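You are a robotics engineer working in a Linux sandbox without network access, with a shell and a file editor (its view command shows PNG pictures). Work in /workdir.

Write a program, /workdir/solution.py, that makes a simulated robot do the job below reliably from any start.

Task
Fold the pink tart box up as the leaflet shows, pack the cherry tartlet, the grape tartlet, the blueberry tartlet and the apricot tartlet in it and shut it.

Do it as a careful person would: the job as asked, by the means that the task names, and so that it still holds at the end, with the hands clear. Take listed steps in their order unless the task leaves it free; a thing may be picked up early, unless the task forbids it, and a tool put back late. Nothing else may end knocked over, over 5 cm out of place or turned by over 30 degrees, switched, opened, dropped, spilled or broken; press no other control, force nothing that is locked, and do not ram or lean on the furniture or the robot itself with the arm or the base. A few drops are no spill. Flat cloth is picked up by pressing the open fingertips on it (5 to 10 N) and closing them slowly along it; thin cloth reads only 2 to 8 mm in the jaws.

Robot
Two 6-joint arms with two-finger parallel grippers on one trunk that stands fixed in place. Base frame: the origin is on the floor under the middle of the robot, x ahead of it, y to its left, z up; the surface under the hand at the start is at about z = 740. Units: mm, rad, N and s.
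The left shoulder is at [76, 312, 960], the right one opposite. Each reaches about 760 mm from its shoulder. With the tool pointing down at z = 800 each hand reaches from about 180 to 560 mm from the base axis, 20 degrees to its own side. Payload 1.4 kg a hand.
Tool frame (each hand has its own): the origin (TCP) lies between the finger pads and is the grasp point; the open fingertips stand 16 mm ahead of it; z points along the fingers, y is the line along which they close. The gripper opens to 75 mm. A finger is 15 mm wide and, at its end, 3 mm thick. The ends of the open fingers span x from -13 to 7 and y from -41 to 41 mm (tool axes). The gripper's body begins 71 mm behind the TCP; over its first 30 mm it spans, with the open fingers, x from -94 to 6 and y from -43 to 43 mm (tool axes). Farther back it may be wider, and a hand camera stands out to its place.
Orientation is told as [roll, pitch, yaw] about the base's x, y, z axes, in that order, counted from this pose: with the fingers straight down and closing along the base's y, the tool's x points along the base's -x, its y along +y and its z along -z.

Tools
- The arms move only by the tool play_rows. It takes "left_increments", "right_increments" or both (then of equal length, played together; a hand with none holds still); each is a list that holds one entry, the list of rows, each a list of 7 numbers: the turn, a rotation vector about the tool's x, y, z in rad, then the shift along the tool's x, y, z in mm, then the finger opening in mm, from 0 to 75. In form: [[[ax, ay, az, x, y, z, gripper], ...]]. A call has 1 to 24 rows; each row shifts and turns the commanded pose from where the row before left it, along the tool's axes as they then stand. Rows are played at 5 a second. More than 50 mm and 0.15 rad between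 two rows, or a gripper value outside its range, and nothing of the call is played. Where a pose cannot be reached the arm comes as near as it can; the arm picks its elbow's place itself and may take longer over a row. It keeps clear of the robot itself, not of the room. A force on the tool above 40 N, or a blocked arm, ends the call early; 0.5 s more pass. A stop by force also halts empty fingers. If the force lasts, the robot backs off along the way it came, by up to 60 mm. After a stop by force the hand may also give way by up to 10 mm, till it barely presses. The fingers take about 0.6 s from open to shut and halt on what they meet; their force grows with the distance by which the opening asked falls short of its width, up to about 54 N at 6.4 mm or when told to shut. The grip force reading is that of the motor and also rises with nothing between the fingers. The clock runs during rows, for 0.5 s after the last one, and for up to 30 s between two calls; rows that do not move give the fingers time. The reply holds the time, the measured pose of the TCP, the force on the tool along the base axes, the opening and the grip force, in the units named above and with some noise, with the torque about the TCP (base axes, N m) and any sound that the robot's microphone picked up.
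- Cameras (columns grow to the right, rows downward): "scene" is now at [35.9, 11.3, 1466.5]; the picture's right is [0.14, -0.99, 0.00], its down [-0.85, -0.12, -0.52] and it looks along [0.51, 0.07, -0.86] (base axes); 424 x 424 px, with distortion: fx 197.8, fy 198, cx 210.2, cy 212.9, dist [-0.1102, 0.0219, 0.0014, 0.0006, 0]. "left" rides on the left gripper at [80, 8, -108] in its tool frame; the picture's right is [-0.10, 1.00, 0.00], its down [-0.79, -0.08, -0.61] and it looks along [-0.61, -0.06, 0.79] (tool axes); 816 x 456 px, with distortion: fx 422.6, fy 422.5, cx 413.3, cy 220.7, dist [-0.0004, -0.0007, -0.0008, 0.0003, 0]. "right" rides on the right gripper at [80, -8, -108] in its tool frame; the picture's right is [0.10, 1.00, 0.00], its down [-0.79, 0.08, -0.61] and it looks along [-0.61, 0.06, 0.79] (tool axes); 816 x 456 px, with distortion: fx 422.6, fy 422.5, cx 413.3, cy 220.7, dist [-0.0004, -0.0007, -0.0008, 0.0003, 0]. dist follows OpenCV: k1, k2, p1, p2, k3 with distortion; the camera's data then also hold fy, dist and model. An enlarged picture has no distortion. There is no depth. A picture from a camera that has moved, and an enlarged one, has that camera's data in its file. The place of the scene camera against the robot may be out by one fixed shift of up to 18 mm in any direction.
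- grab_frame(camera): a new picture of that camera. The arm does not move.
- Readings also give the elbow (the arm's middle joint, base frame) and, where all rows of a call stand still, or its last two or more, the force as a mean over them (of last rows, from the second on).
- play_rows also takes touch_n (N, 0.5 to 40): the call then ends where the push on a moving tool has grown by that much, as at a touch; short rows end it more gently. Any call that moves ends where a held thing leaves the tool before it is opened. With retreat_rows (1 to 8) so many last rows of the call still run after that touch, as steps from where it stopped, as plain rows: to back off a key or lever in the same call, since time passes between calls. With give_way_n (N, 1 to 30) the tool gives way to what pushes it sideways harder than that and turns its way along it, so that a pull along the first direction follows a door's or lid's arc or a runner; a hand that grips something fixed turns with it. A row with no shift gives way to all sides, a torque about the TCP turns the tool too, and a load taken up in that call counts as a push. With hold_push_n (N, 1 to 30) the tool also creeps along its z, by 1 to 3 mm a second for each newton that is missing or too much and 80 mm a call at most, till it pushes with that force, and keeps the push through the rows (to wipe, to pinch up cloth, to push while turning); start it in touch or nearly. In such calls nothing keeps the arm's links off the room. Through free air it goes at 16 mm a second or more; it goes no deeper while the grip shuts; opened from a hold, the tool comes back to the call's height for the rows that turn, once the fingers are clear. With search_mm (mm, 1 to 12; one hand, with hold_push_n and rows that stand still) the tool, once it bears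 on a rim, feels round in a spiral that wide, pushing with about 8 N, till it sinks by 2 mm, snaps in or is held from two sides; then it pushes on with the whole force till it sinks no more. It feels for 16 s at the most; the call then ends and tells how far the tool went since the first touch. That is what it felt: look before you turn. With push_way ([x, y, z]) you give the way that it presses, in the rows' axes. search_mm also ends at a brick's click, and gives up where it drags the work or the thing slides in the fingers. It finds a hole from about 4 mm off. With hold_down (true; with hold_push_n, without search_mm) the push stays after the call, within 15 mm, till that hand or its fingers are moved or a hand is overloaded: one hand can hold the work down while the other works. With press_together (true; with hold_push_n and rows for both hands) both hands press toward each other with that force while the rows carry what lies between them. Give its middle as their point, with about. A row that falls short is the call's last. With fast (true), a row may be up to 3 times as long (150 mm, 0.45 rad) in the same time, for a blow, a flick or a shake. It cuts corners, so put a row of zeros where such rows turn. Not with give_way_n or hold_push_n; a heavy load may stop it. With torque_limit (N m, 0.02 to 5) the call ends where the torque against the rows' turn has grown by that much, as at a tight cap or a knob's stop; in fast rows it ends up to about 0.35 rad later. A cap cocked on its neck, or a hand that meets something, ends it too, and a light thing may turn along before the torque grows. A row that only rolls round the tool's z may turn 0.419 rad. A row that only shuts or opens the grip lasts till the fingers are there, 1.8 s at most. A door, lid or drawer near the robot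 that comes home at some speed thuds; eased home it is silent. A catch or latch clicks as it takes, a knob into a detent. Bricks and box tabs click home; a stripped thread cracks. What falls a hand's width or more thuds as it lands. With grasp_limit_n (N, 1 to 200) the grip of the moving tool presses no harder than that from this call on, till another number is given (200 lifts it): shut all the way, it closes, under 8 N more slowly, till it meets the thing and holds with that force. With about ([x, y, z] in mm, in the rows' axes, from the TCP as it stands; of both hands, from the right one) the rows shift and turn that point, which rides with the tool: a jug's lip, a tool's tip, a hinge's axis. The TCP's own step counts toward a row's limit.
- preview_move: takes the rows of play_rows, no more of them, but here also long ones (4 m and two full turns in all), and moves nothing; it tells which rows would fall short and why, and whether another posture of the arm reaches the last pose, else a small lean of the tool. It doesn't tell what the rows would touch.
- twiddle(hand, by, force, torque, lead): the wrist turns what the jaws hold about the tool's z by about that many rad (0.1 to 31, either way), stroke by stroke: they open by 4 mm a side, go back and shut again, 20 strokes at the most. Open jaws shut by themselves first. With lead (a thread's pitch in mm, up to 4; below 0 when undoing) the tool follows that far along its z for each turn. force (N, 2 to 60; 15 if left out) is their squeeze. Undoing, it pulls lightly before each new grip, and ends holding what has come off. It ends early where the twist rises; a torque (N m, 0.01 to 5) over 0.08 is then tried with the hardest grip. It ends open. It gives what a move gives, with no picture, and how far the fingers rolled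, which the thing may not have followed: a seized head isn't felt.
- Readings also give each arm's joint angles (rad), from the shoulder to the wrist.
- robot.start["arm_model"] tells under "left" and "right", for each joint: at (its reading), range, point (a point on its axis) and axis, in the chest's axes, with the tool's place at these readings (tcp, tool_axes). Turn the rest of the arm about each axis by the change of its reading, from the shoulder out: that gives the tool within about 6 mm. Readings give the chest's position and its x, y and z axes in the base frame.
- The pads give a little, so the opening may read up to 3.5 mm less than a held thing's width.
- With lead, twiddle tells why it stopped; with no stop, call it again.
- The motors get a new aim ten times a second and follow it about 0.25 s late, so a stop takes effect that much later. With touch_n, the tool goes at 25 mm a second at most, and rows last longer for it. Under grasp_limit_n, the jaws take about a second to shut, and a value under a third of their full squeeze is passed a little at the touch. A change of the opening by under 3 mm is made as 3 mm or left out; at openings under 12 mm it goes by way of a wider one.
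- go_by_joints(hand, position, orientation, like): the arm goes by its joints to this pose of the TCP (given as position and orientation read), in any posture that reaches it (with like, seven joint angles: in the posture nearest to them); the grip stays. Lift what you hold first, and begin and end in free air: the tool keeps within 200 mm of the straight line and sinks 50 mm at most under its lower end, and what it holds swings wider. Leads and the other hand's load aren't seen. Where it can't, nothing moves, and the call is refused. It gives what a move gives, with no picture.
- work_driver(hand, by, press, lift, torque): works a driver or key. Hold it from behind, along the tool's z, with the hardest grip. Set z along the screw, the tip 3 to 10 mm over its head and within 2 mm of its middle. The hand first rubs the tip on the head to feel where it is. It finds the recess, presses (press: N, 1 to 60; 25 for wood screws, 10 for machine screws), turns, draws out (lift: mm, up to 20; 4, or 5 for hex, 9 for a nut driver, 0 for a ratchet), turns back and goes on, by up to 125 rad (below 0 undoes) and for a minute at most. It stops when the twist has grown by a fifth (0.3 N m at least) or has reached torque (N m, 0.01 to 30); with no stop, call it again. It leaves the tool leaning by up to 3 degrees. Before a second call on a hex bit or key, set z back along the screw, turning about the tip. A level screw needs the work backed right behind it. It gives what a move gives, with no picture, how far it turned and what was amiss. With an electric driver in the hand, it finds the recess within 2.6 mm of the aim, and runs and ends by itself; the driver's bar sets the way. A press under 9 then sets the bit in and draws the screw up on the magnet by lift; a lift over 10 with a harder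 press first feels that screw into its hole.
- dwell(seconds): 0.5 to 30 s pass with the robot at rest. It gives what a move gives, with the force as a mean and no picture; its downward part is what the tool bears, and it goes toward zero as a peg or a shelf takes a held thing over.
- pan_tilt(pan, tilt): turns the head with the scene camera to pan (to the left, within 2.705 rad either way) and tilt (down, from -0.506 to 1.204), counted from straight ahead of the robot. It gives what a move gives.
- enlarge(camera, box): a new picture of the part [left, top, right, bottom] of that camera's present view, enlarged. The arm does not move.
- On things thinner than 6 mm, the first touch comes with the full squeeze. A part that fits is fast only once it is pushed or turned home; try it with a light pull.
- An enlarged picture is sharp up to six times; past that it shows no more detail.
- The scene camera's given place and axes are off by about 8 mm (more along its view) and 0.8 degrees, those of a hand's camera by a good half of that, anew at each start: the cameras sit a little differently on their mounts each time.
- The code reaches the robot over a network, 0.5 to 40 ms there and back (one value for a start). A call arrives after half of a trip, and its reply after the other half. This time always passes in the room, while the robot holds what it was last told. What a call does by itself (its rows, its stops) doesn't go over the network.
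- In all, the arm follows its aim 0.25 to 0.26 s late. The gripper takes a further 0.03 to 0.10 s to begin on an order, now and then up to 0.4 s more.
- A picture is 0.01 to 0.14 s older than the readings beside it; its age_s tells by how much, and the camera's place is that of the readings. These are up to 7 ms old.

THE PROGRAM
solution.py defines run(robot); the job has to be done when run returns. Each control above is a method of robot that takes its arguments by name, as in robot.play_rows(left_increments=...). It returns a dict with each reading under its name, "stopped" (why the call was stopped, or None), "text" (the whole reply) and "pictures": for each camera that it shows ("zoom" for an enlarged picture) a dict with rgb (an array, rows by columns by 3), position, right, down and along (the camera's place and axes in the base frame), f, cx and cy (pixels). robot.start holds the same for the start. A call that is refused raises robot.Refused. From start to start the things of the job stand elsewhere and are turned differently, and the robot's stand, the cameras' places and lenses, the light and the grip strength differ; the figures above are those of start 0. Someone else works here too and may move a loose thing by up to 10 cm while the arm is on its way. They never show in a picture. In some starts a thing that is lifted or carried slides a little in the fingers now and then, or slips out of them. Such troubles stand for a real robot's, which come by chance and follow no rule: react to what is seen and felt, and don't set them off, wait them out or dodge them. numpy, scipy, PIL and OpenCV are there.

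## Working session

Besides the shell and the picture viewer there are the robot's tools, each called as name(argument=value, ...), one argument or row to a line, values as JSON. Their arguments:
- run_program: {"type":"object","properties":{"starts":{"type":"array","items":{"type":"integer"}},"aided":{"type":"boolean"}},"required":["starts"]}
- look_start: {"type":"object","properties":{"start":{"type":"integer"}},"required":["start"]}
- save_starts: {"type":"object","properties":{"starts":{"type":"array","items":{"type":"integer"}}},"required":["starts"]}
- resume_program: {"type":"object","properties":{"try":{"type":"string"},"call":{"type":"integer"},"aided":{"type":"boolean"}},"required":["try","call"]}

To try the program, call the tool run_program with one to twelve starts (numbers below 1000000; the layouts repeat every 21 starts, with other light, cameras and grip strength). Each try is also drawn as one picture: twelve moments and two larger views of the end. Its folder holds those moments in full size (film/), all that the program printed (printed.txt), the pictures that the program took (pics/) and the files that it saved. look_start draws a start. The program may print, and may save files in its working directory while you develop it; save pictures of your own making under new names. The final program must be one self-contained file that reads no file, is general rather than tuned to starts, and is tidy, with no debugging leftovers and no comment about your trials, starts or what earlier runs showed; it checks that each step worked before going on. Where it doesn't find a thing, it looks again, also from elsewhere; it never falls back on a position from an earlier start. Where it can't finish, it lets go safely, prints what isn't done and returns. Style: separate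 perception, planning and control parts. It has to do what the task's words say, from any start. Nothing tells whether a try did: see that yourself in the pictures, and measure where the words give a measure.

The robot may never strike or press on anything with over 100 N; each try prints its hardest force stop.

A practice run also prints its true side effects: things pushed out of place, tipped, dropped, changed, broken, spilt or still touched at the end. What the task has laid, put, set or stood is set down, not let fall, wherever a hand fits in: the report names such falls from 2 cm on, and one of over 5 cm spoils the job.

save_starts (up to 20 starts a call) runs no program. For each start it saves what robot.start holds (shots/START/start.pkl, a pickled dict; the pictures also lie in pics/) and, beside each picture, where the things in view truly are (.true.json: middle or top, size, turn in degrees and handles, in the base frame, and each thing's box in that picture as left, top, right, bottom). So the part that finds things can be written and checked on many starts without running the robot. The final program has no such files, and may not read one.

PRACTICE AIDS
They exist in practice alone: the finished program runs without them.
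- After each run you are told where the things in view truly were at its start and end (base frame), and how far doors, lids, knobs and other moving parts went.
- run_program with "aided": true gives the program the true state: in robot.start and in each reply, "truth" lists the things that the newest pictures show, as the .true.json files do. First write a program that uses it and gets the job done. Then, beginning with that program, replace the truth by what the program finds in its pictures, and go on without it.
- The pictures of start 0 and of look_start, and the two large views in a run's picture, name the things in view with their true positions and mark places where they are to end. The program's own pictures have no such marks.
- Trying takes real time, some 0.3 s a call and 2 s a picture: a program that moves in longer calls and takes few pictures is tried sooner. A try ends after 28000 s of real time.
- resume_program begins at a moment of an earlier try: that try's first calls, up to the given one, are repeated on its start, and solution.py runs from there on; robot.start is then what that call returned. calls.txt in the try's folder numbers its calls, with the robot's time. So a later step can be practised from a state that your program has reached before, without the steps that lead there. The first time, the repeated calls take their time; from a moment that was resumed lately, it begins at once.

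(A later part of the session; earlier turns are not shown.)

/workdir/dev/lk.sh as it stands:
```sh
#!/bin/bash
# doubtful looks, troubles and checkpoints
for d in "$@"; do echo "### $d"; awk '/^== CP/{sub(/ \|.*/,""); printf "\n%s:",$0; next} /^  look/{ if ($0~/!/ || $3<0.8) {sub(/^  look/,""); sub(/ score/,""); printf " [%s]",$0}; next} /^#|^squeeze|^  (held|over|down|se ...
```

run_program(
  starts=[74,90,96,99,102,105,107,108],
  aided=true,
)

```text
start 74: the program ran to its end; ended at 1203 s after 740 calls; force stops 0; side effects: none; picture: runs/085_start74/film.png
truly, at the start (base frame, mm): pink tart box middle [360.0, -191.0, 742.0], turned 180.0 degrees; cherry tartlet middle [347.0, 256.0, 762.0], turned 153.0 degrees; pink tart box inside top [360.0, -193.0, 743.0], turned 180.0 degrees; grape tartlet middle [270.0, 295.0, 762.0], turned 176.0 degrees; blueberry tartlet middle [301.0, 167.0, 762.0], turned -161.0 degrees; apricot tartlet middle [225.0, 206.0, 762.0], turned -138.0 degrees; pastry board middle [286.0, 231.0, 746.0], turned 153.0 degrees; pink tart box right front ear middle [254.0, -79.0, 741.0], turned to 0.0 degrees (shut 90.0, open 0.0); pink tart box front wall middle [360.0, -80.0, 741.0], turned to 0.0 degrees (shut 90.0, open 0.0); pink tart box wall top middle [360.0, -52.0, 741.0], turned to -0.0 degrees (shut 90.0, open 0.0); pink tart box right side middle [254.0, -191.0, 742.0], turned to -0.0 degrees (shut 90.0, open 0.0); pink tart box inner wall middle [360.0, -25.0, 741.0], turned to -0.0 degrees (shut 90.0, open 0.0); pink tart box left front ear middle [466.0, -79.0, 741.0], turned to 0.0 degrees (shut 90.0, open 0.0); pink tart box right back ear middle [254.0, -302.0, 742.0], turned to -0.0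 degrees (shut 90.0, open 0.0); pink tart box left side middle [466.0, -191.0, 742.0], turned to -0.0 degrees (shut 90.0, open 0.0); pink tart box back wall middle [360.0, -303.0, 742.0], turned to -0.0 degrees (shut 90.0, open 0.0)
truly, at the end (base frame, mm): pink tart box middle [375.0, -126.0, 741.0], turned -179.0 degrees; pink tart box inside top [375.0, -127.0, 743.0], turned -179.0 degrees; pastry board middle [286.0, 231.0, 746.0], turned 153.0 degrees; pink tart box right back ear middle [323.0, -210.0, 766.0], turned to 89.5 degrees (shut 90.0, open 0.0); pink tart box back wall middle [377.0, -213.0, 766.0], turned to 87.6 degrees (shut 90.0, open 0.0); pink tart box right lid wing middle [299.0, -132.0, 768.0], turned to 91.9 degrees (shut 90.0, open 0.0); pink tart box right side middle [294.0, -127.0, 766.0], turned to 90.2 degrees (shut 90.0, open 0.0); pink tart box lid middle [375.0, -133.0, 787.0], turned to 94.7 degrees (shut 90.0, open 0.0); pink tart box left lid wing middle [452.0, -129.0, 768.0], turned to 89.7 degrees (shut 90.0, open 0.0); pink tart box left side middle [457.0, -124.0, 766.0], turned to 89.6 degrees (shut 90.0, open 0.0); pink tart box right front ear middle [322.0, -43.0, 766.0], turned to 89.6 degrees (shut 90.0, open 0.0); pink tart box wall top middle [374.0, -42.0, 791.0], turned to 89.7 degrees (shut 90.0, open 0.0); pink tart box lid flap middle [374.0, -51.0, 764.0], turned to 85.0 degrees (shut 90.0, open 0.0); pink tart box inner wall middle [374.0, -46.0, 766.0], turned to 89.5 degrees (shut 90.0, open 0.0)
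truly, parts that move: pink tart box right front ear turns from 90 (shut) to 0 (open) degrees: 0 at the start, -78.7 to 151.9 on the way, 89.6 at the end; pink tart box front wall turns from 90 (shut) to 0 (open) degrees: 0 at the start, 0 to 90.9 on the way, 89.4 at the end; pink tart box wall top turns from 90 (shut) to 0 (open) degrees: -0 at the start, -0.2 to 98.4 on the way, 89.7 at the end; pink tart box right side turns from 90 (shut) to 0 (open) degrees: -0 at the start, -0 to 160.9 on the way, 90.2 at the end; pink tart box inner wall turns from 90 (shut) to 0 (open) degrees: -0 at the start, -0 to 110.9 on the way, 89.5 at the end; pink tart box left front ear turns from 90 (shut) to 0 (open) degrees: 0 at the start, -18.3 to 153.7 on the way, 89.6 at the end; pink tart box right back ear turns from 90 (shut) to 0 (open) degrees: -0 at the start, -78.7 to 153.6 on the way, 89.5 at the end; pink tart box left side turns from 90 (shut) to 0 (open) degrees: -0 at the start, -0 to 142.8 on the way, 89.6 at the end

start 90: the program ran to its end; ended at 1110 s after 694 calls; force stops 0; side effects: none; picture: runs/085_start90/film.png
truly, at the start (base frame, mm): pink tart box middle [410.0, -92.0, 742.0], turned -180.0 degrees; cherry tartlet middle [359.0, 411.0, 762.0], turned -124.0 degrees; grape tartlet middle [311.0, 340.0, 762.0], turned -101.0 degrees; blueberry tartlet middle [442.0, 356.0, 762.0], turned -78.0 degrees; apricot tartlet middle [394.0, 284.0, 762.0], turned -55.0 degrees; pink tart box right front ear middle [304.0, 20.0, 741.0], turned to 0.0 degrees (shut 90.0, open 0.0); pink tart box right side middle [304.0, -92.0, 742.0], turned to -0.0 degrees (shut 90.0, open 0.0); pink tart box front wall middle [410.0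, 19.0, 741.0], turned to 0.0 degrees (shut 90.0, open 0.0); pink tart box wall top middle [410.0, 47.0, 741.0], turned to -0.0 degrees (shut 90.0, open 0.0); pink tart box inner wall middle [409.0, 74.0, 741.0], turned to -0.0 degrees (shut 90.0, open 0.0); pink tart box right back ear middle [304.0, -203.0, 742.0], turned to -0.0 degrees (shut 90.0, open 0.0); pink tart box left front ear middle [516.0, 20.0, 741.0], turned to 0.0 degrees (shut 90.0, open 0.0); pink tart box back wall middle [410.0, -204.0, 742.0], turned to -0.0 degrees (shut 90.0, open 0.0); pink tart box left side middle [516.0, -92.0, 742.0], turned to -0.0 degrees (shut 90.0, open 0.0); pastry board middle [377.0, 348.0, 746.0], turned -124.0 degrees; pink tart box right lid wing middle [314.0, -313.0, 741.0], turned to 0.0 degrees (shut 90.0, open 0.0)
truly, at the end (base frame, mm): pink tart box middle [369.0, -172.0, 741.0], turned -180.0 degrees; pink tart box inside top [369.0, -174.0, 743.0], turned -180.0 degrees; pink tart box right back ear middle [315.0, -256.0, 766.0], turned to 89.5 degrees (shut 90.0, open 0.0); pastry board middle [377.0, 348.0, 746.0], turned -124.0 degrees; pink tart box back wall middle [369.0, -260.0, 766.0], turned to 87.6 degrees (shut 90.0, open 0.0); pink tart box right lid wing middle [293.0, -177.0, 768.0], turned to 95.6 degrees (shut 90.0, open 0.0); pink tart box right side middle [287.0, -173.0, 766.0], turned to 90.2 degrees (shut 90.0, open 0.0); pink tart box lid middle [369.0, -179.0, 787.0], turned to 94.7 degrees (shut 90.0, open 0.0); pink tart box left lid wing middle [445.0, -177.0, 768.0], turned to 90.9 degrees (shut 90.0, open 0.0); pink tart box left side middle [450.0, -172.0, 766.0], turned to 89.6 degrees (shut 90.0, open 0.0); pink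 tart box wall top middle [368.0, -89.0, 791.0], turned to 90.3 degrees (shut 90.0, open 0.0); pink tart box lid flap middle [368.0, -97.0, 764.0], turned to 85.0 degrees (shut 90.0, open 0.0); pink tart box inner wall middle [368.0, -93.0, 766.0], turned to 88.8 degrees (shut 90.0, open 0.0); pink tart box front wall middle [368.0, -85.0, 766.0], turned to 89.4 degrees (shut 90.0, open 0.0)
truly, parts that move: pink tart box right front ear turns from 90 (shut) to 0 (open) degrees: 0 at the start, -78.9 to 153.2 on the way, 89.6 at the end; pink tart box right side turns from 90 (shut) to 0 (open) degrees: -0 at the start, -0 to 161.4 on the way, 90.2 at the end; pink tart box front wall turns from 90 (shut) to 0 (open) degrees: 0 at the start, 0 to 91.2 on the way, 89.4 at the end; pink tart box wall top turns from 90 (shut) to 0 (open) degrees: -0 at the start, -0.2 to 98.3 on the way, 90.3 at the end; pink tart box inner wall turns from 90 (shut) to 0 (open) degrees: -0 at the start, -0 to 110.7 on the way, 88.8 at the end; pink tart box right back ear turns from 90 (shut) to 0 (open) degrees: -0 at the start, -78.9 to 153.8 on the way, 89.5 at the end; pink tart box left front ear turns from 90 (shut) to 0 (open) degrees: 0 at the start, -23.5 to 149.7 on the way, 89.6 at the end; pink tart box back wall turns from 90 (shut) to 0 (open) degrees: -0 at the start, -0.7 to 90.5 on the way, 87.6 at the end

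start 96: the program ran to its end; ended at 1182 s after 732 calls; force stops 0; side effects: none; picture: runs/085_start96/film.png
truly, at the start (base frame, mm): pink tart box middle [510.0, -141.0, 742.0], turned 180.0 degrees; cherry tartlet middle [628.0, 162.0, 762.0], turned 96.0 degrees; pink tart box inside top [510.0, -143.0, 743.0], turned 180.0 degrees; grape tartlet middle [618.0, 248.0, 762.0], turned 119.0 degrees; blueberry tartlet middle [528.0, 152.0, 762.0], turned 142.0 degrees; apricot tartlet middle [519.0, 237.0, 762.0], turned 165.0 degrees; pink tart box right front ear middle [404.0, -29.0, 741.0], turned to 0.0 degrees (shut 90.0, open 0.0); pink tart box right side middle [404.0, -141.0, 742.0], turned to -0.0 degrees (shut 90.0, open 0.0); pink tart box right back ear middle [404.0, -252.0, 742.0], turned to -0.0 degrees (shut 90.0, open 0.0); pink tart box front wall middle [510.0, -30.0, 741.0], turned to 0.0 degrees (shut 90.0, open 0.0); pink tart box wall top middle [510.0, -2.0, 741.0], turned to -0.0 degrees (shut 90.0, open 0.0); pink tart box inner wall middle [510.0, 25.0, 741.0], turned to -0.0 degrees (shut 90.0, open 0.0); pink tart box back wall middle [510.0, -253.0, 742.0], turned to -0.0 degrees (shut 90.0, open 0.0); pink tart box right lid wing middle [414.0, -362.0, 741.0], turned to 0.0 degrees (shut 90.0, open 0.0); pink tart box left front ear middle [616.0, -29.0, 741.0], turned to 0.0 degrees (shut 90.0, open 0.0); pink tart box left side middle [616.0, -141.0, 742.0], turned to -0.0 degrees (shut 90.0, open 0.0)
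truly, at the end (base frame, mm): pink tart box middle [379.0, -162.0, 741.0], turned 176.0 degrees; pink tart box right back ear middle [319.0, -241.0, 766.0], turned to 89.5 degrees (shut 90.0, open 0.0); pink tart box back wall middle [373.0, -249.0, 766.0], turned to 87.7 degrees (shut 90.0, open 0.0); pink tart box right lid wing middle [303.0, -161.0, 768.0], turned to 95.7 degrees (shut 90.0, open 0.0); pink tart box right side middle [297.0, -156.0, 766.0], turned to 90.3 degrees (shut 90.0, open 0.0); pink tart box lid middle [378.0, -168.0, 787.0], turned to 94.6 degrees (shut 90.0, open 0.0); pink tart box left lid wing middle [455.0, -171.0, 768.0], turned to 89.6 degrees (shut 90.0, open 0.0); pink tart box left side middle [460.0, -167.0, 766.0], turned to 89.6 degrees (shut 90.0, open 0.0); pink tart box right front ear middle [332.0, -75.0, 766.0], turned to 89.6 degrees (shut 90.0, open 0.0); pink tart box wall top middle [384.0, -78.0, 790.0], turned to 91.0 degrees (shut 90.0, open 0.0); pink tart box lid flap middle [384.0, -86.0, 764.0], turned to 85.1 degrees (shut 90.0, open 0.0); pink tart box inner wall middle [384.0, -82.0, 766.0], turned to 88.2 degrees (shut 90.0, open 0.0); pink tart box front wall middle [384.0, -75.0, 766.0], turned to 89.4 degrees (shut 90.0, open 0.0)
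truly, parts that move: pink tart box right front ear turns from 90 (shut) to 0 (open) degrees: 0 at the start, -78.5 to 151.6 on the way, 89.6 at the end; pink tart box right side turns from 90 (shut) to 0 (open) degrees: -0 at the start, -0 to 161 on the way, 90.3 at the end; pink tart box right back ear turns from 90 (shut) to 0 (open) degrees: -0 at the start, -78.2 to 151 on the way, 89.5 at the end; pink tart box front wall turns from 90 (shut) to 0 (open) degrees: 0 at the start, 0 to 91.2 on the way, 89.4 at the end; pink tart box wall top turns from 90 (shut) to 0 (open) degrees: -0 at the start, -0.2 to 98 on the way, 91 at the end; pink tart box inner wall turns from 90 (shut) to 0 (open) degrees: -0 at the start, -0 to 108.9 on the way, 88.2 at the end; pink tart box back wall turns from 90 (shut) to 0 (open) degrees: -0 at the start, -0.8 to 90.5 on the way, 87.7 at the end; pink tart box right lid wing turns from 90 (shut) to 0 (open) degrees: 0 at the start, 0 to 167.2 on the way, 95.7 at the end

start 99: the program ran to its end; ended at 1051 s after 656 calls; force stops 1, the hardest at 40 N; side effects: none; picture: runs/085_start99/film.png
truly, at the start (base frame, mm): pink tart box middle [510.0, -192.0, 742.0], turned 180.0 degrees; cherry tartlet middle [494.0, 230.0, 762.0], turned 148.0 degrees; pink tart box inside top [510.0, -193.0, 743.0], turned 180.0 degrees; grape tartlet middle [421.0, 276.0, 762.0], turned 171.0 degrees; blueberry tartlet middle [440.0, 146.0, 762.0], turned -166.0 degrees; apricot tartlet middle [367.0, 192.0, 762.0], turned -143.0 degrees; pink tart box right front ear middle [404.0, -79.0, 741.0], turned to 0.0 degrees (shut 90.0, open 0.0); pink tart box right side middle [404.0, -191.0, 742.0], turned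 to -0.0 degrees (shut 90.0, open 0.0); pink tart box front wall middle [510.0, -80.0, 741.0], turned to 0.0 degrees (shut 90.0, open 0.0); pink tart box wall top middle [510.0, -52.0, 741.0], turned to -0.0 degrees (shut 90.0, open 0.0); pink tart box inner wall middle [510.0, -25.0, 741.0], turned to -0.0 degrees (shut 90.0, open 0.0); pastry board middle [431.0, 211.0, 746.0], turned 148.0 degrees; pink tart box right back ear middle [404.0, -302.0, 742.0], turned to -0.0 degrees (shut 90.0, open 0.0); pink tart box left front ear middle [616.0, -79.0, 741.0], turned to 0.0 degrees (shut 90.0, open 0.0); pink tart box back wall middle [510.0, -303.0, 742.0], turned to -0.0 degrees (shut 90.0, open 0.0); pink tart box left side middle [616.0, -192.0, 742.0], turned to -0.0 degrees (shut 90.0, open 0.0)
truly, at the end (base frame, mm): pink tart box middle [375.0, -131.0, 741.0], turned 178.0 degrees; pink tart box right back ear middle [318.0, -213.0, 766.0], turned to 89.5 degrees (shut 90.0, open 0.0); pink tart box back wall middle [372.0, -218.0, 766.0], turned to 87.8 degrees (shut 90.0, open 0.0); pink tart box right lid wing middle [299.0, -133.0, 768.0], turned to 94.1 degrees (shut 90.0, open 0.0); pink tart box right side middle [293.0, -128.0, 766.0], turned to 90.0 degrees (shut 90.0, open 0.0); pastry board middle [431.0, 211.0, 746.0], turned 148.0 degrees; pink tart box lid middle [374.0, -138.0, 787.0], turned to 94.5 degrees (shut 90.0, open 0.0); pink tart box left lid wing middle [451.0, -138.0, 768.0], turned to 90.5 degrees (shut 90.0, open 0.0); pink tart box left side middle [456.0, -134.0, 766.0], turned to 89.6 degrees (shut 90.0, open 0.0); pink tart box right front ear middle [325.0, -46.0, 766.0], turned to 89.6 degrees (shut 90.0, open 0.0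); pink tart box wall top middle [377.0, -47.0, 790.0], turned to 91.0 degrees (shut 90.0, open 0.0); pink tart box lid flap middle [377.0, -56.0, 764.0], turned to 85.3 degrees (shut 90.0, open 0.0); pink tart box inner wall middle [377.0, -51.0, 766.0], turned to 88.2 degrees (shut 90.0, open 0.0)
truly, parts that move: pink tart box right front ear turns from 90 (shut) to 0 (open) degrees: 0 at the start, -78.6 to 153.9 on the way, 89.6 at the end; pink tart box right side turns from 90 (shut) to 0 (open) degrees: -0 at the start, -0 to 161 on the way, 90 at the end; pink tart box front wall turns from 90 (shut) to 0 (open) degrees: 0 at the start, 0 to 91.2 on the way, 89.4 at the end; pink tart box wall top turns from 90 (shut) to 0 (open) degrees: -0 at the start, -0.2 to 97.7 on the way, 91 at the end; pink tart box inner wall turns from 90 (shut) to 0 (open) degrees: -0 at the start, -0 to 108.2 on the way, 88.2 at the end; pink tart box right back ear turns from 90 (shut) to 0 (open) degrees: -0 at the start, -78.5 to 150.4 on the way, 89.5 at the end; pink tart box left front ear turns from 90 (shut) to 0 (open) degrees: 0 at the start, -26 to 151.2 on the way, 89.6 at the end; pink tart box back wall turns from 90 (shut) to 0 (open) degrees: -0 at the start, -1.2 to 90.5 on the way, 87.8 at the end

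start 102: the program ran to its end; ended at 1207 s after 746 calls; force stops 0; side effects: blueberry tartlet was dropped, not set down; blueberry tartlet was let fall 5 cm into its place; picture: runs/085_start102/film.png
truly, at the start (base frame, mm): pink tart box middle [460.0, -141.0, 742.0], turned 180.0 degrees; cherry tartlet middle [408.0, 332.0, 762.0], turned -96.0 degrees; pink tart box inside top [460.0, -143.0, 743.0], turned 180.0 degrees; grape tartlet middle [399.0, 247.0, 762.0], turned -73.0 degrees; blueberry tartlet middle [507.0, 321.0, 762.0], turned -50.0 degrees; apricot tartlet middle [498.0, 236.0, 762.0], turned -27.0 degrees; pink tart box right front ear middle [354.0, -29.0, 741.0], turned to 0.0 degrees (shut 90.0, open 0.0); pink tart box right side middle [354.0, -141.0, 742.0], turned to -0.0 degrees (shut 90.0, open 0.0); pink tart box front wall middle [460.0, -30.0, 741.0], turned to 0.0 degrees (shut 90.0, open 0.0); pink tart box wall top middle [460.0, -2.0, 741.0], turned to -0.0 degrees (shut 90.0, open 0.0); pastry board middle [453.0, 284.0, 746.0], turned -96.0 degrees; pink tart box inner wall middle [460.0, 25.0, 741.0], turned to -0.0 degrees (shut 90.0, open 0.0); pink tart box right back ear middle [354.0, -252.0, 742.0], turned to -0.0 degrees (shut 90.0, open 0.0); pink tart box back wall middle [460.0, -253.0, 742.0], turned to -0.0 degrees (shut 90.0, open 0.0); pink tart box left front ear middle [566.0, -29.0, 741.0], turned to 0.0 degrees (shut 90.0, open 0.0); pink tart box left side middle [566.0, -141.0, 742.0], turned to -0.0 degrees (shut 90.0, open 0.0)
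truly, at the end (base frame, mm): pink tart box middle [374.0, -138.0, 741.0], turned -179.0 degrees; pink tart box inside top [374.0, -140.0, 743.0], turned -179.0 degrees; pink tart box right back ear middle [322.0, -222.0, 766.0], turned to 89.5 degrees (shut 90.0, open 0.0); pink tart box back wall middle [376.0, -226.0, 766.0], turned to 87.6 degrees (shut 90.0, open 0.0); pastry board middle [453.0, 284.0, 746.0], turned -96.0 degrees; pink tart box right lid wing middle [298.0, -144.0, 768.0], turned to 92.2 degrees (shut 90.0, open 0.0); pink tart box right side middle [293.0, -140.0, 766.0], turned to 90.7 degrees (shut 90.0, open 0.0); pink tart box lid middle [374.0, -145.0, 787.0], turned to 94.7 degrees (shut 90.0, open 0.0); pink tart box left lid wing middle [451.0, -141.0, 768.0], turned to 89.7 degrees (shut 90.0, open 0.0); pink tart box left side middle [456.0, -136.0, 766.0], turned to 89.6 degrees (shut 90.0, open 0.0); pink tart box wall top middle [372.0, -54.0, 791.0], turned to 89.9 degrees (shut 90.0, open 0.0); pink tart box lid flap middle [373.0, -63.0, 764.0], turned to 85.0 degrees (shut 90.0, open 0.0); pink tart box inner wall middle [373.0, -58.0, 766.0], turned to 89.2 degrees (shut 90.0, open 0.0)
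truly, parts that move: pink tart box right front ear turns from 90 (shut) to 0 (open) degrees: 0 at the start, -76.9 to 152.9 on the way, 89.6 at the end; pink tart box right side turns from 90 (shut) to 0 (open) degrees: -0 at the start, -0 to 160.4 on the way, 90.7 at the end; pink tart box front wall turns from 90 (shut) to 0 (open) degrees: 0 at the start, 0 to 91.1 on the way, 89.4 at the end; pink tart box wall top turns from 90 (shut) to 0 (open) degrees: -0 at the start, -0.2 to 98.2 on the way, 89.9 at the end; pink tart box inner wall turns from 90 (shut) to 0 (open) degrees: -0 at the start, -0 to 106.4 on the way, 89.2 at the end; pink tart box right back ear turns from 90 (shut) to 0 (open) degrees: -0 at the start, -74.6 to 150.6 on the way, 89.5 at the end; pink tart box back wall turns from 90 (shut) to 0 (open) degrees: -0 at the start, -1.3 to 90.5 on the way, 87.6 at the end; pink tart box left front ear turns from 90 (shut) to 0 (open) degrees: 0 at the start, -19.3 to 145.2 on the way, 89.6 at the end

start 105: the program ran to its end; ended at 1191 s after 768 calls; force stops 0; side effects: none; picture: runs/085_start105/film.png
truly, at the start (base frame, mm): pink tart box middle [360.0, -191.0, 742.0], turned 180.0 degrees; cherry tartlet middle [362.0, 165.0, 762.0], turned -51.0 degrees; pink tart box inside top [360.0, -193.0, 743.0], turned 180.0 degrees; grape tartlet middle [415.0, 98.0, 762.0], turned -28.0 degrees; blueberry tartlet middle [440.0, 228.0, 762.0], turned -5.0 degrees; apricot tartlet middle [494.0, 160.0, 762.0], turned 18.0 degrees; pastry board middle [428.0, 163.0, 746.0], turned -51.0 degrees; pink tart box front wall middle [360.0, -80.0, 741.0], turned to 0.0 degrees (shut 90.0, open 0.0); pink tart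 box right side middle [254.0, -191.0, 742.0], turned to -0.0 degrees (shut 90.0, open 0.0); pink tart box left side middle [466.0, -191.0, 742.0], turned to -0.0 degrees (shut 90.0, open 0.0); pink tart box back wall middle [360.0, -303.0, 742.0], turned to -0.0 degrees (shut 90.0, open 0.0); pink tart box wall top middle [360.0, -52.0, 741.0], turned to -0.0 degrees (shut 90.0, open 0.0); pink tart box right front ear middle [254.0, -79.0, 741.0], turned to 0.0 degrees (shut 90.0, open 0.0); pink tart box left front ear middle [466.0, -79.0, 741.0], turned to 0.0 degrees (shut 90.0, open 0.0); pink tart box inner wall middle [360.0, -25.0, 741.0], turned to -0.0 degrees (shut 90.0, open 0.0); pink tart box right back ear middle [254.0, -302.0, 742.0], turned to -0.0 degrees (shut 90.0, open 0.0)
truly, at the end (base frame, mm): pink tart box middle [383.0, -141.0, 741.0], turned -179.0 degrees; pink tart box right back ear middle [330.0, -225.0, 766.0], turned to 89.4 degrees (shut 90.0, open 0.0); pink tart box back wall middle [385.0, -228.0, 766.0], turned to 87.6 degrees (shut 90.0, open 0.0); pink tart box right lid wing middle [306.0, -147.0, 768.0], turned to 92.1 degrees (shut 90.0, open 0.0); pink tart box right side middle [301.0, -143.0, 766.0], turned to 89.9 degrees (shut 90.0, open 0.0); pink tart box lid middle [383.0, -148.0, 787.0], turned to 94.7 degrees (shut 90.0, open 0.0); pastry board middle [428.0, 163.0, 746.0], turned -51.0 degrees; pink tart box left lid wing middle [459.0, -143.0, 768.0], turned to 90.9 degrees (shut 90.0, open 0.0); pink tart box left side middle [464.0, -139.0, 766.0], turned to 90.1 degrees (shut 90.0, open 0.0); pink tart box right front ear middle [328.0, -58.0, 766.0], turned to 89.6 degrees (shut 90.0, open 0.0); pink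 tart box wall top middle [381.0, -57.0, 791.0], turned to 89.8 degrees (shut 90.0, open 0.0); pink tart box lid flap middle [381.0, -65.0, 764.0], turned to 84.9 degrees (shut 90.0, open 0.0); pink tart box inner wall middle [381.0, -61.0, 766.0], turned to 89.3 degrees (shut 90.0, open 0.0); pink tart box front wall middle [380.0, -54.0, 766.0], turned to 89.4 degrees (shut 90.0, open 0.0)
truly, parts that move: pink tart box front wall turns from 90 (shut) to 0 (open) degrees: 0 at the start, 0 to 90.6 on the way, 89.4 at the end; pink tart box right side turns from 90 (shut) to 0 (open) degrees: -0 at the start, -0 to 160.2 on the way, 89.9 at the end; pink tart box left side turns from 90 (shut) to 0 (open) degrees: -0 at the start, -0 to 146.1 on the way, 90.1 at the end; pink tart box back wall turns from 90 (shut) to 0 (open) degrees: -0 at the start, -0.7 to 90.5 on the way, 87.6 at the end; pink tart box wall top turns from 90 (shut) to 0 (open) degrees: -0 at the start, -0.2 to 98.3 on the way, 89.8 at the end; pink tart box right front ear turns from 90 (shut) to 0 (open) degrees: 0 at the start, -76.9 to 150.1 on the way, 89.6 at the end; pink tart box left front ear turns from 90 (shut) to 0 (open) degrees: 0 at the start, -27.4 to 155 on the way, 89.6 at the end; pink tart box inner wall turns from 90 (shut) to 0 (open) degrees: -0 at the start, -0 to 110.8 on the way, 89.3 at the end

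start 107: the program ran to its end; ended at 1065 s after 647 calls; force stops 0; side effects: none; picture: runs/085_start107/film.png
truly, at the start (base frame, mm): pink tart box middle [460.0, -191.0, 742.0], turned 180.0 degrees; cherry tartlet middle [446.0, 250.0, 762.0], turned 151.0 degrees; pink tart box inside top [460.0, -193.0, 743.0], turned 180.0 degrees; grape tartlet middle [370.0, 292.0, 762.0], turned 174.0 degrees; blueberry tartlet middle [398.0, 163.0, 762.0], turned -163.0 degrees; apricot tartlet middle [323.0, 204.0, 762.0], turned -140.0 degrees; pink tart box right front ear middle [354.0, -79.0, 741.0], turned to 0.0 degrees (shut 90.0, open 0.0); pink tart box right side middle [354.0, -191.0, 742.0], turned to -0.0 degrees (shut 90.0, open 0.0); pastry board middle [384.0, 227.0, 746.0], turned 151.0 degrees; pink tart box wall top middle [460.0, -52.0, 741.0], turned to -0.0 degrees (shut 90.0, open 0.0); pink tart box front wall middle [460.0, -80.0, 741.0], turned to 0.0 degrees (shut 90.0, open 0.0); pink tart box inner wall middle [460.0, -25.0, 741.0], turned to -0.0 degrees (shut 90.0, open 0.0); pink tart box right back ear middle [354.0, -302.0, 742.0], turned to -0.0 degrees (shut 90.0, open 0.0); pink tart box left front ear middle [566.0, -79.0, 741.0], turned to 0.0 degrees (shut 90.0, open 0.0); pink tart box back wall middle [460.0, -303.0, 742.0], turned to -0.0 degrees (shut 90.0, open 0.0); pink tart box left side middle [566.0, -192.0, 742.0], turned to -0.0 degrees (shut 90.0, open 0.0)
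truly, at the end (base frame, mm): pink tart box middle [369.0, -129.0, 741.0], turned 179.0 degrees; pink tart box inside top [369.0, -130.0, 743.0], turned 179.0 degrees; pink tart box right back ear middle [315.0, -211.0, 766.0], turned to 89.4 degrees (shut 90.0, open 0.0); pink tart box back wall middle [369.0, -216.0, 766.0], turned to 87.6 degrees (shut 90.0, open 0.0); pastry board middle [384.0, 227.0, 746.0], turned 151.0 degrees; pink tart box right lid wing middle [294.0, -132.0, 768.0], turned to 95.9 degrees (shut 90.0, open 0.0); pink tart box right side middle [288.0, -128.0, 766.0], turned to 90.0 degrees (shut 90.0, open 0.0); pink tart box lid middle [369.0, -136.0, 787.0], turned to 94.7 degrees (shut 90.0, open 0.0); pink tart box left lid wing middle [446.0, -134.0, 768.0], turned to 90.6 degrees (shut 90.0, open 0.0); pink tart box left side middle [451.0, -129.0, 766.0], turned to 89.6 degrees (shut 90.0, open 0.0); pink tart box wall top middle [370.0, -45.0, 791.0], turned to 89.8 degrees (shut 90.0, open 0.0); pink tart box lid flap middle [370.0, -53.0, 764.0], turned to 85.0 degrees (shut 90.0, open 0.0)
truly, parts that move: pink tart box right front ear turns from 90 (shut) to 0 (open) degrees: 0 at the start, -78.9 to 155.6 on the way, 89.6 at the end; pink tart box right side turns from 90 (shut) to 0 (open) degrees: -0 at the start, -0 to 161.3 on the way, 90 at the end; pink tart box wall top turns from 90 (shut) to 0 (open) degrees: -0 at the start, -0.2 to 97.2 on the way, 89.8 at the end; pink tart box front wall turns from 90 (shut) to 0 (open) degrees: 0 at the start, 0 to 91.3 on the way, 89.4 at the end; pink tart box inner wall turns from 90 (shut) to 0 (open) degrees: -0 at the start, -0 to 110.6 on the way, 89.4 at the end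; pink tart box right back ear turns from 90 (shut) to 0 (open) degrees: -0 at the start, -78.9 to 154.1 on the way, 89.4 at the end; pink tart box left front ear turns from 90 (shut) to 0 (open) degrees: 0 at the start, -17.5 to 149.9 on the way, 89.6 at the end; pink tart box back wall turns from 90 (shut) to 0 (open) degrees: -0 at the start, -0.8 to 90.5 on the way, 87.6 at the end

start 108: the program ran to its end; ended at 1040 s after 638 calls; force stops 0; side effects: none; picture: runs/085_start108/film.png
truly, at the start (base frame, mm): pink tart box middle [410.0, -191.0, 742.0], turned 180.0 degrees; cherry tartlet middle [357.0, 312.0, 762.0], turned -152.0 degrees; grape tartlet middle [281.0, 271.0, 762.0], turned -129.0 degrees; blueberry tartlet middle [405.0, 224.0, 762.0], turned -106.0 degrees; apricot tartlet middle [329.0, 183.0, 762.0], turned -83.0 degrees; pastry board middle [343.0, 248.0, 746.0], turned -152.0 degrees; pink tart box right front ear middle [304.0, -79.0, 741.0], turned to 0.0 degrees (shut 90.0, open 0.0); pink tart box right side middle [304.0, -191.0, 742.0], turned to -0.0 degrees (shut 90.0, open 0.0); pink tart box front wall middle [410.0, -80.0, 741.0], turned to 0.0 degrees (shut 90.0, open 0.0); pink tart box wall top middle [410.0, -52.0, 741.0], turned to -0.0 degrees (shut 90.0, open 0.0); pink tart box inner wall middle [410.0, -25.0, 741.0], turned to -0.0 degrees (shut 90.0, open 0.0); pink tart box right back ear middle [304.0, -302.0, 742.0], turned to -0.0 degrees (shut 90.0, open 0.0); pink tart box left front ear middle [516.0, -79.0, 741.0], turned to 0.0 degrees (shut 90.0, open 0.0); pink tart box back wall middle [410.0, -303.0, 742.0], turned to -0.0 degrees (shut 90.0, open 0.0); pink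 tart box left side middle [516.0, -192.0, 742.0], turned to -0.0 degrees (shut 90.0, open 0.0); pink tart box right lid wing middle [314.0, -412.0, 741.0], turned to 0.0 degrees (shut 90.0, open 0.0)
truly, at the end (base frame, mm): pink tart box middle [393.0, -125.0, 741.0], turned 180.0 degrees; pastry board middle [343.0, 248.0, 746.0], turned -152.0 degrees; pink tart box right back ear middle [338.0, -208.0, 766.0], turned to 89.4 degrees (shut 90.0, open 0.0); pink tart box back wall middle [392.0, -213.0, 766.0], turned to 87.6 degrees (shut 90.0, open 0.0); pink tart box right lid wing middle [317.0, -129.0, 768.0], turned to 93.6 degrees (shut 90.0, open 0.0); pink tart box right side middle [311.0, -125.0, 766.0], turned to 90.2 degrees (shut 90.0, open 0.0); pink tart box lid middle [393.0, -132.0, 787.0], turned to 94.7 degrees (shut 90.0, open 0.0); pink tart box left lid wing middle [470.0, -130.0, 768.0], turned to 90.1 degrees (shut 90.0, open 0.0); pink tart box left side middle [474.0, -125.0, 766.0], turned to 89.8 degrees (shut 90.0, open 0.0); pink tart box wall top middle [393.0, -42.0, 790.0], turned to 90.6 degrees (shut 90.0, open 0.0)
truly, parts that move: pink tart box right front ear turns from 90 (shut) to 0 (open) degrees: 0 at the start, -78.9 to 148.7 on the way, 89.6 at the end; pink tart box right side turns from 90 (shut) to 0 (open) degrees: -0 at the start, -0 to 161.3 on the way, 90.2 at the end; pink tart box front wall turns from 90 (shut) to 0 (open) degrees: 0 at the start, 0 to 90.9 on the way, 89.4 at the end; pink tart box wall top turns from 90 (shut) to 0 (open) degrees: -0 at the start, -0.2 to 98.2 on the way, 90.6 at the end; pink tart box inner wall turns from 90 (shut) to 0 (open) degrees: -0 at the start, -0 to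 111.3 on the way, 88.6 at the end; pink tart box right back ear turns from 90 (shut) to 0 (open) degrees: -0 at the start, -78.9 to 151.4 on the way, 89.4 at the end; pink tart box left front ear turns from 90 (shut) to 0 (open) degrees: 0 at the start, -27.9 to 151.4 on the way, 89.6 at the end; pink tart box back wall turns from 90 (shut) to 0 (open) degrees: -0 at the start, -1 to 90.5 on the way, 87.6 at the end
```

```bash
cd /workdir; cp -r src bak/src_085; sed -n '/CP.*raise the back wall/,/CP.*pack the\|FAILED/p' runs/085_start102/out.txt | grep -v '^#\|grasp' | cut -c1-140; W=300 dev/lk.sh runs/085_* | grep -v '^== CP [0-9]* t=[0-9]* [a-z '"'"']*:$' | cut -c1-260
```

```text
== CP 574 t=962 raise the back wall | (401,-206,1)y-4 NS=90 FS=89 NBE=86 FBE=91 back=34 flap=52 NW=93 FW=90 
  look#588 r 0.92 328 err(3,9,-0) 
  tarts#590 h a[496 241 777]e[-2  5  6] g[396 251 779]e[-3  4  8] c[406 336 779]e[-2  4  8] b[508 327 776]e[1 6 5]
  tarts#592 l c[407 342 773]e[-1 10  2] g[398 257 772]e[-1 10  1] b[506 331 773]e[-1 10  2]
  tarts#596 l c[406 343 772]e[-2 11  1]
  held 47.3 2.4 [408.0, 334.0, 762.0] inbox[ 35.13 465.46  22.  ] tilt0
  look#604 l 0.97 69 err(3,9,-0) 
  over [416.0, -110.0, 825.0] inbox[35.38 21.39 85.  ] tilt3
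  down [412.0, -109.0, 753.0] inbox[31.4  22.46 13.  ] tilt0
  look#614 l 0.96 81c err(7,14,0) 
  tarts#614 l c[417 -93 765]e[ 5 16  3]
  set [412.0, -109.0, 753.0] inbox[31.4  22.46 13.  ] tilt0
  tarts#616 l a[494 249 772]e[-4 13  1] g[396 260 773]e[-3 13  2]
  tarts#620 l g[398 258 772]e[-1 11  1]
  held 46.8 3.7 [399.0, 248.0, 762.0] inbox[ 24.63 379.63  22.  ] tilt0
  look#627 l 0.99 222c err(2,7,-1) 
  over [358.0, -105.0, 821.0] inbox[-22.53  27.4   81.  ] tilt2
  down [351.0, -110.0, 753.0] inbox[-29.61  22.52  13.  ] tilt0
  look#636 l 0.99 255c err(2,9,-1) 
  tarts#636 l c[407 -97 769]e[-5 12  7] g[349 -95 766]e[ 0 11  4]
  set [349.0, -106.0, 753.0] inbox[-31.54  26.55  13.  ] tilt0
  tarts#638 l a[498 251 772]e[ 0 15  1] b[507 335 772]e[ 0 14  1]
  tarts#642 l b[506 333 772]e[-1 12  1]
  held 46.8 3.0 [508.0, 319.0, 762.0] inbox[134.85 448.71  22.  ] tilt0
  look#650 l 0.53 39c err(2,9,-1) 
  look#653 h 0.93 291 err(3,7,-1) 
  look#654 h 0.96 312 err(3,7,-1) 
Carrying the blueberry tartlet: the box has moved.
Carrying the blueberry tartlet: the left arm cannot reach [ 354. -154.  862.].
Carrying the blueberry tartlet: the left arm cannot reach [ 354. -154.  862.].
Moving the blueberry tartlet: it could not be set down.
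  tarts#658 h a[497 240 778]e[-1  4  7]
  tarts#659 h g[346 -97 776]e[-3  9 14] b[ 349 -159  773]e[-4  9 11] c[ 407 -100  774]e[-5  9 12]
  tarts#661 l a[500 248 773]e[ 2 12  2]
  tarts#665 l a[499 247 772]e[ 1 11  1]
  held 48.3 2.2 [498.0, 234.0, 762.0] inbox[123.37 363.9   22.  ] tilt0
  look#673 l 0.75 66c err(2,22,-1) back=28/32
  over [424.0, -182.0, 836.0] inbox[ 42.12 -50.74  96.  ] tilt4
  down [418.0, -153.0, 756.0] inbox[ 36.63 -21.64  16.  ] tilt6
  look#683 l 0.98 86c err(4,11,0) 
  tarts#683 l a[ 422 -139  765]e[ 3 15  3] b[ 357 -154  765]e[ 5 14  3]
  set [419.0, -154.0, 753.0] inbox[ 37.61 -22.66  13.  ] tilt0
  look#686 h 0.94 426 err(2,7,-0) 
== CP 686 t=1127 pack the tartlets | (381,-132,1)y1 NS=91 FS=89 NBE=86 FBE=91 back=32 lid=-1 flap=52 NW=93 FW=90 
### runs/085_start102

== CP 41 t=64 lay the blank ready: [#171 r 0.98 60 err(4,10,-0) NFE=-0/-43! NBE=0/-42!]
== CP 223 t=378 raise the side walls: [#255 l 0.82 116c err(1,8,0) NBE=-40/-5!]
== CP 313 t=514 raise the front wall: [#350 h 0.99 269 err(2,8,0) front=90/90 rim=90/81! inner=90/98! FBE=-4/-4 NBE=-21/-20] [#352 r 0.98 53 err(2,8,0) rim=90/81! inner=90/98!]
== CP 402 t=642 turn in the back ears: [#434 r 0.78 54c err(-5,6,1) flap=62/53! NW=19/0!]
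== CP 574 t=962 raise the back wall: [#650 l 0.53 39c err(2,9,-1) ]
   Carrying the blueberry tartlet: the box has moved.
   Carrying the blueberry tartlet: the left arm cannot reach [ 354. -154.  862.].
   Carrying the blueberry tartlet: the left arm cannot reach [ 354. -154.  862.].
   Moving the blueberry tartlet: it could not be set down. [#673 l 0.75 66c err(2,22,-1) back=28/32]
== CP 686 t=1127 pack the tartlets: [#730 l 0.78 61c err(1,7,0) ] [#735 l 0.91 75 err(3,9,0) flap=104/87!]
   END 746 1206.8 (374,-138,1)y1 NS=91 FS=90 NBE=90 FBE=90 rim=90 back=88 lid=95 NW=92 FW=90 

### runs/085_start105

== CP 49 t=75 lay the blank ready: [#166 r 1.00 53 err(3,-2,-0) NFE=-0/-42! NBE=0/-42!]
== CP 216 t=372 raise the side walls: [#223 l 1.00 49 err(-2,-4,-0) FBE=-11/-4!] [#247 l 0.89 142 err(-3,-4,-0) NBE=-42/-5!]
== CP 306 t=510 raise the front wall: [#352 h 0.99 280 err(-1,-4,-1) front=89/90 rim=90/80! inner=90/98! FBE=-7/-8 NBE=-18/-17] [#354 r 1.00 49 err(-1,-4,-1) rim=90/80! inner=90/98!]
== CP 649 t=1062 pack the tartlets: [#682 l 0.67 58c err(1,-5,-0) ] [#685 l 0.69 75c err(-2,-4,-0) ] [#692 l 0.49 53c err(-1,-3,-0) ] [#698 l 0.83 95c err(-2,-3,1) flap=23/91!] [#702 l 0.44 69c err(-2,-3,1) lid=65/87! flap=23/91!] [#722 l 0.52 51c err(-2,9,-0)
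   END 768 1190.8 (383,-141,1)y1 NS=90 FS=90 NFE=90 NBE=89 FBE=89 back=88 lid=95 NW=92 FW=91 

### runs/085_start107

== CP 33 t=53 lay the blank ready: [#139 r 1.00 62 err(9,5,0) NFE=-0/-44! NBE=0/-44!]
== CP 164 t=293 raise the side walls: [#194 l 0.87 142c err(7,3,0) NBE=-43/-4!]
== CP 246 t=426 raise the front wall: [#283 h 0.98 264 err(9,2,0) front=90/90 rim=90/81! inner=90/98! FBE=-3/-3 NBE=-17/-16] [#285 r 0.98 53 err(9,2,0) rim=90/81! inner=90/98!]
== CP 575 t=973 pack the tartlets: [#607 l 0.71 60c err(9,2,-0) ] [#610 l 0.77 88c err(7,3,0) ] [#625 l 0.52 45c err(5,6,1) lid=66/70] [#631 l 0.91 83 err(9,2,0) flap=104/88!]
   END 647 1064.7 (369,-129,1)y-1 NS=90 FS=90 NFE=90 NBE=89 FBE=90 back=88 lid=95 NW=96 FW=91 

### runs/085_start108

== CP 26 t=43 lay the blank ready: [#131 r 1.00 46 err(-4,3,-0) NFE=-0/-43! NBE=0/-43!]
== CP 157 t=278 raise the side walls: [#162 l 1.00 21 err(-7,2,-0) FBE=-11/-4!] [#186 l 0.91 135 err(-7,0,0) NBE=-43/-5!]
== CP 242 t=410 raise the front wall: [#279 h 0.98 276 err(-6,1,0) front=90/90 rim=90/81! inner=90/98! FBE=-8/-8 NBE=-17/-17] [#281 r 1.00 49 err(-6,1,0) rim=90/81! inner=90/98!]
== CP 574 t=956 pack the tartlets: [#605 l 0.77 64c err(-7,-1,-0) ] [#618 l 0.69 54c err(-7,-1,0) flap=103/109!] [#624 l 0.85 61c err(-8,-0,-0) flap=104/92!]
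   END 638 1040.3 (393,-125,1)y0 NS=90 FS=90 NFE=90 NBE=89 FBE=89 back=88 lid=95 NW=94 FW=90 

### runs/085_start74

== CP 33 t=52 lay the blank ready: [#145 r 0.96 65 err(-2,-4,-0) NFE=-0/-43! NBE=0/-43!]
== CP 173 t=305 raise the side walls: [#202 l 0.88 131c err(-6,-5,0) NBE=-43/-4!]
== CP 258 t=439 raise the front wall: [#305 h 0.99 284 err(-5,-4,-0) front=89/90 rim=94/79! inner=94/100 FBE=-3/-3 NBE=-18/-18] [#307 r 0.98 53 err(-5,-4,-0) rim=90/79! inner=90/100!]
   Moving the grape tartlet: it slipped out of the fingers. [#641 l 0.71 17c err(-5,-3,0) ]
== CP 666 t=1111 pack the tartlets: [#697 l 0.75 62c err(-3,-4,-0) ] [#717 l 0.90 75 err(-6,-5,0) flap=104/86!]
   END 740 1202.6 (375,-126,1)y1 NS=90 FS=90 NFE=90 NBE=90 FBE=90 back=88 lid=95 NW=92 FW=90 

### runs/085_start90

== CP 41 t=66 lay the blank ready: [#145 r 1.00 46 err(4,1,-1) NFE=-0/-43! NBE=0/-43!]
== CP 168 t=301 raise the side walls: [#199 l 0.89 122 err(0,0,-0) NBE=-43/-5!]
== CP 253 t=437 raise the front wall: [#289 h 0.98 276 err(3,-0,-1) front=90/90 rim=90/80! inner=90/99! FBE=-5/-5 NBE=-19/-18] [#291 r 1.00 49 err(3,-0,-1) rim=90/80! inner=90/99!]
== CP 584 t=987 pack the tartlets: [#627 l 0.76 71c err(3,-0,-0) flap=103/111!] [#634 l 0.88 74 err(4,2,-0) lid=76/81 flap=8/91!] [#638 l 0.35 38c err(4,2,-0) back=90/86 lid=66/81! flap=8/91!] [#655 l 0.62 65c err(2,0,-2) back=91/86 lid=67/75! flap=103/90!] [#
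   END 694 1109.9 (369,-172,1)y0 NS=90 FS=90 NFE=90 NBE=90 FBE=90 back=88 lid=95 NW=96 FW=91 

### runs/085_start96

== CP 41 t=64 lay the blank ready: [#165 r 1.00 56 err(1,6,0) NFE=-0/-44! NBE=0/-43!]
== CP 196 t=356 raise the side walls: [#226 l 0.88 132 err(-3,5,0) NBE=-41/-5!] [#246 h 0.92 296 err(-1,7,0) FFE=89/82! FBE=-4/-4 NFE=86/86 NBE=-17/-17]
== CP 278 t=486 raise the front wall: [#321 h 0.97 264 err(-1,7,1) front=90/90 rim=90/81! inner=90/98! FBE=-4/-4 NBE=-18/-17] [#323 r 1.00 51 err(-1,7,1) rim=90/81! inner=90/98!]
== CP 629 t=1067 pack the tartlets: [#673 l 0.68 71c err(-2,2,0) ] [#680 l 0.73 74c err(1,8,1) lid=66/74! flap=77/61!] [#687 l 0.97 77c err(-0,5,1) lid=67/73 flap=24/61!] [#704 l 0.71 70c err(-1,5,1) lid=65/72!] [#711 l 0.87 62c err(0,7,1) lid=77/81 flap=104/9
   END 732 1182.4 (379,-162,1)y-4 NS=90 FS=90 NFE=90 NBE=90 FBE=89 rim=91 back=88 lid=95 NW=96 FW=90 

### runs/085_start99

== CP 41 t=64 lay the blank ready: [#147 r 1.00 56 err(11,-0,-0) NFE=-0/-44! NBE=0/-44!]
== CP 170 t=298 raise the side walls: [#204 l 0.86 126c err(6,-1,0) NBE=-43/-5!]
== CP 259 t=432 raise the front wall: [#297 h 0.99 274 err(8,-1,-0) front=90/90 rim=90/81! inner=90/98! FBE=-6/-7 NBE=-18/-18] [#299 r 1.00 52 err(8,-1,-0) rim=90/81! inner=90/98!]
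   Folding the flap: a move was cut short (stopped in row 6 (right hand): the force on the tool passed its limit at 40 N (the readings are from after the stop); the commanded pose is now the measured one).
== CP 588 t=965 pack the tartlets: [#623 l 0.75 82c err(6,-1,-2) ] [#630 l 0.73 70c err(6,-3,-1) ] [#637 l 0.77 62c err(9,2,0) lid=77/81 flap=104/91!]
   END 656 1050.8 (375,-131,1)y-2 NS=90 FS=90 NFE=90 NBE=90 FBE=89 back=88 lid=94 NW=94 FW=90 
```

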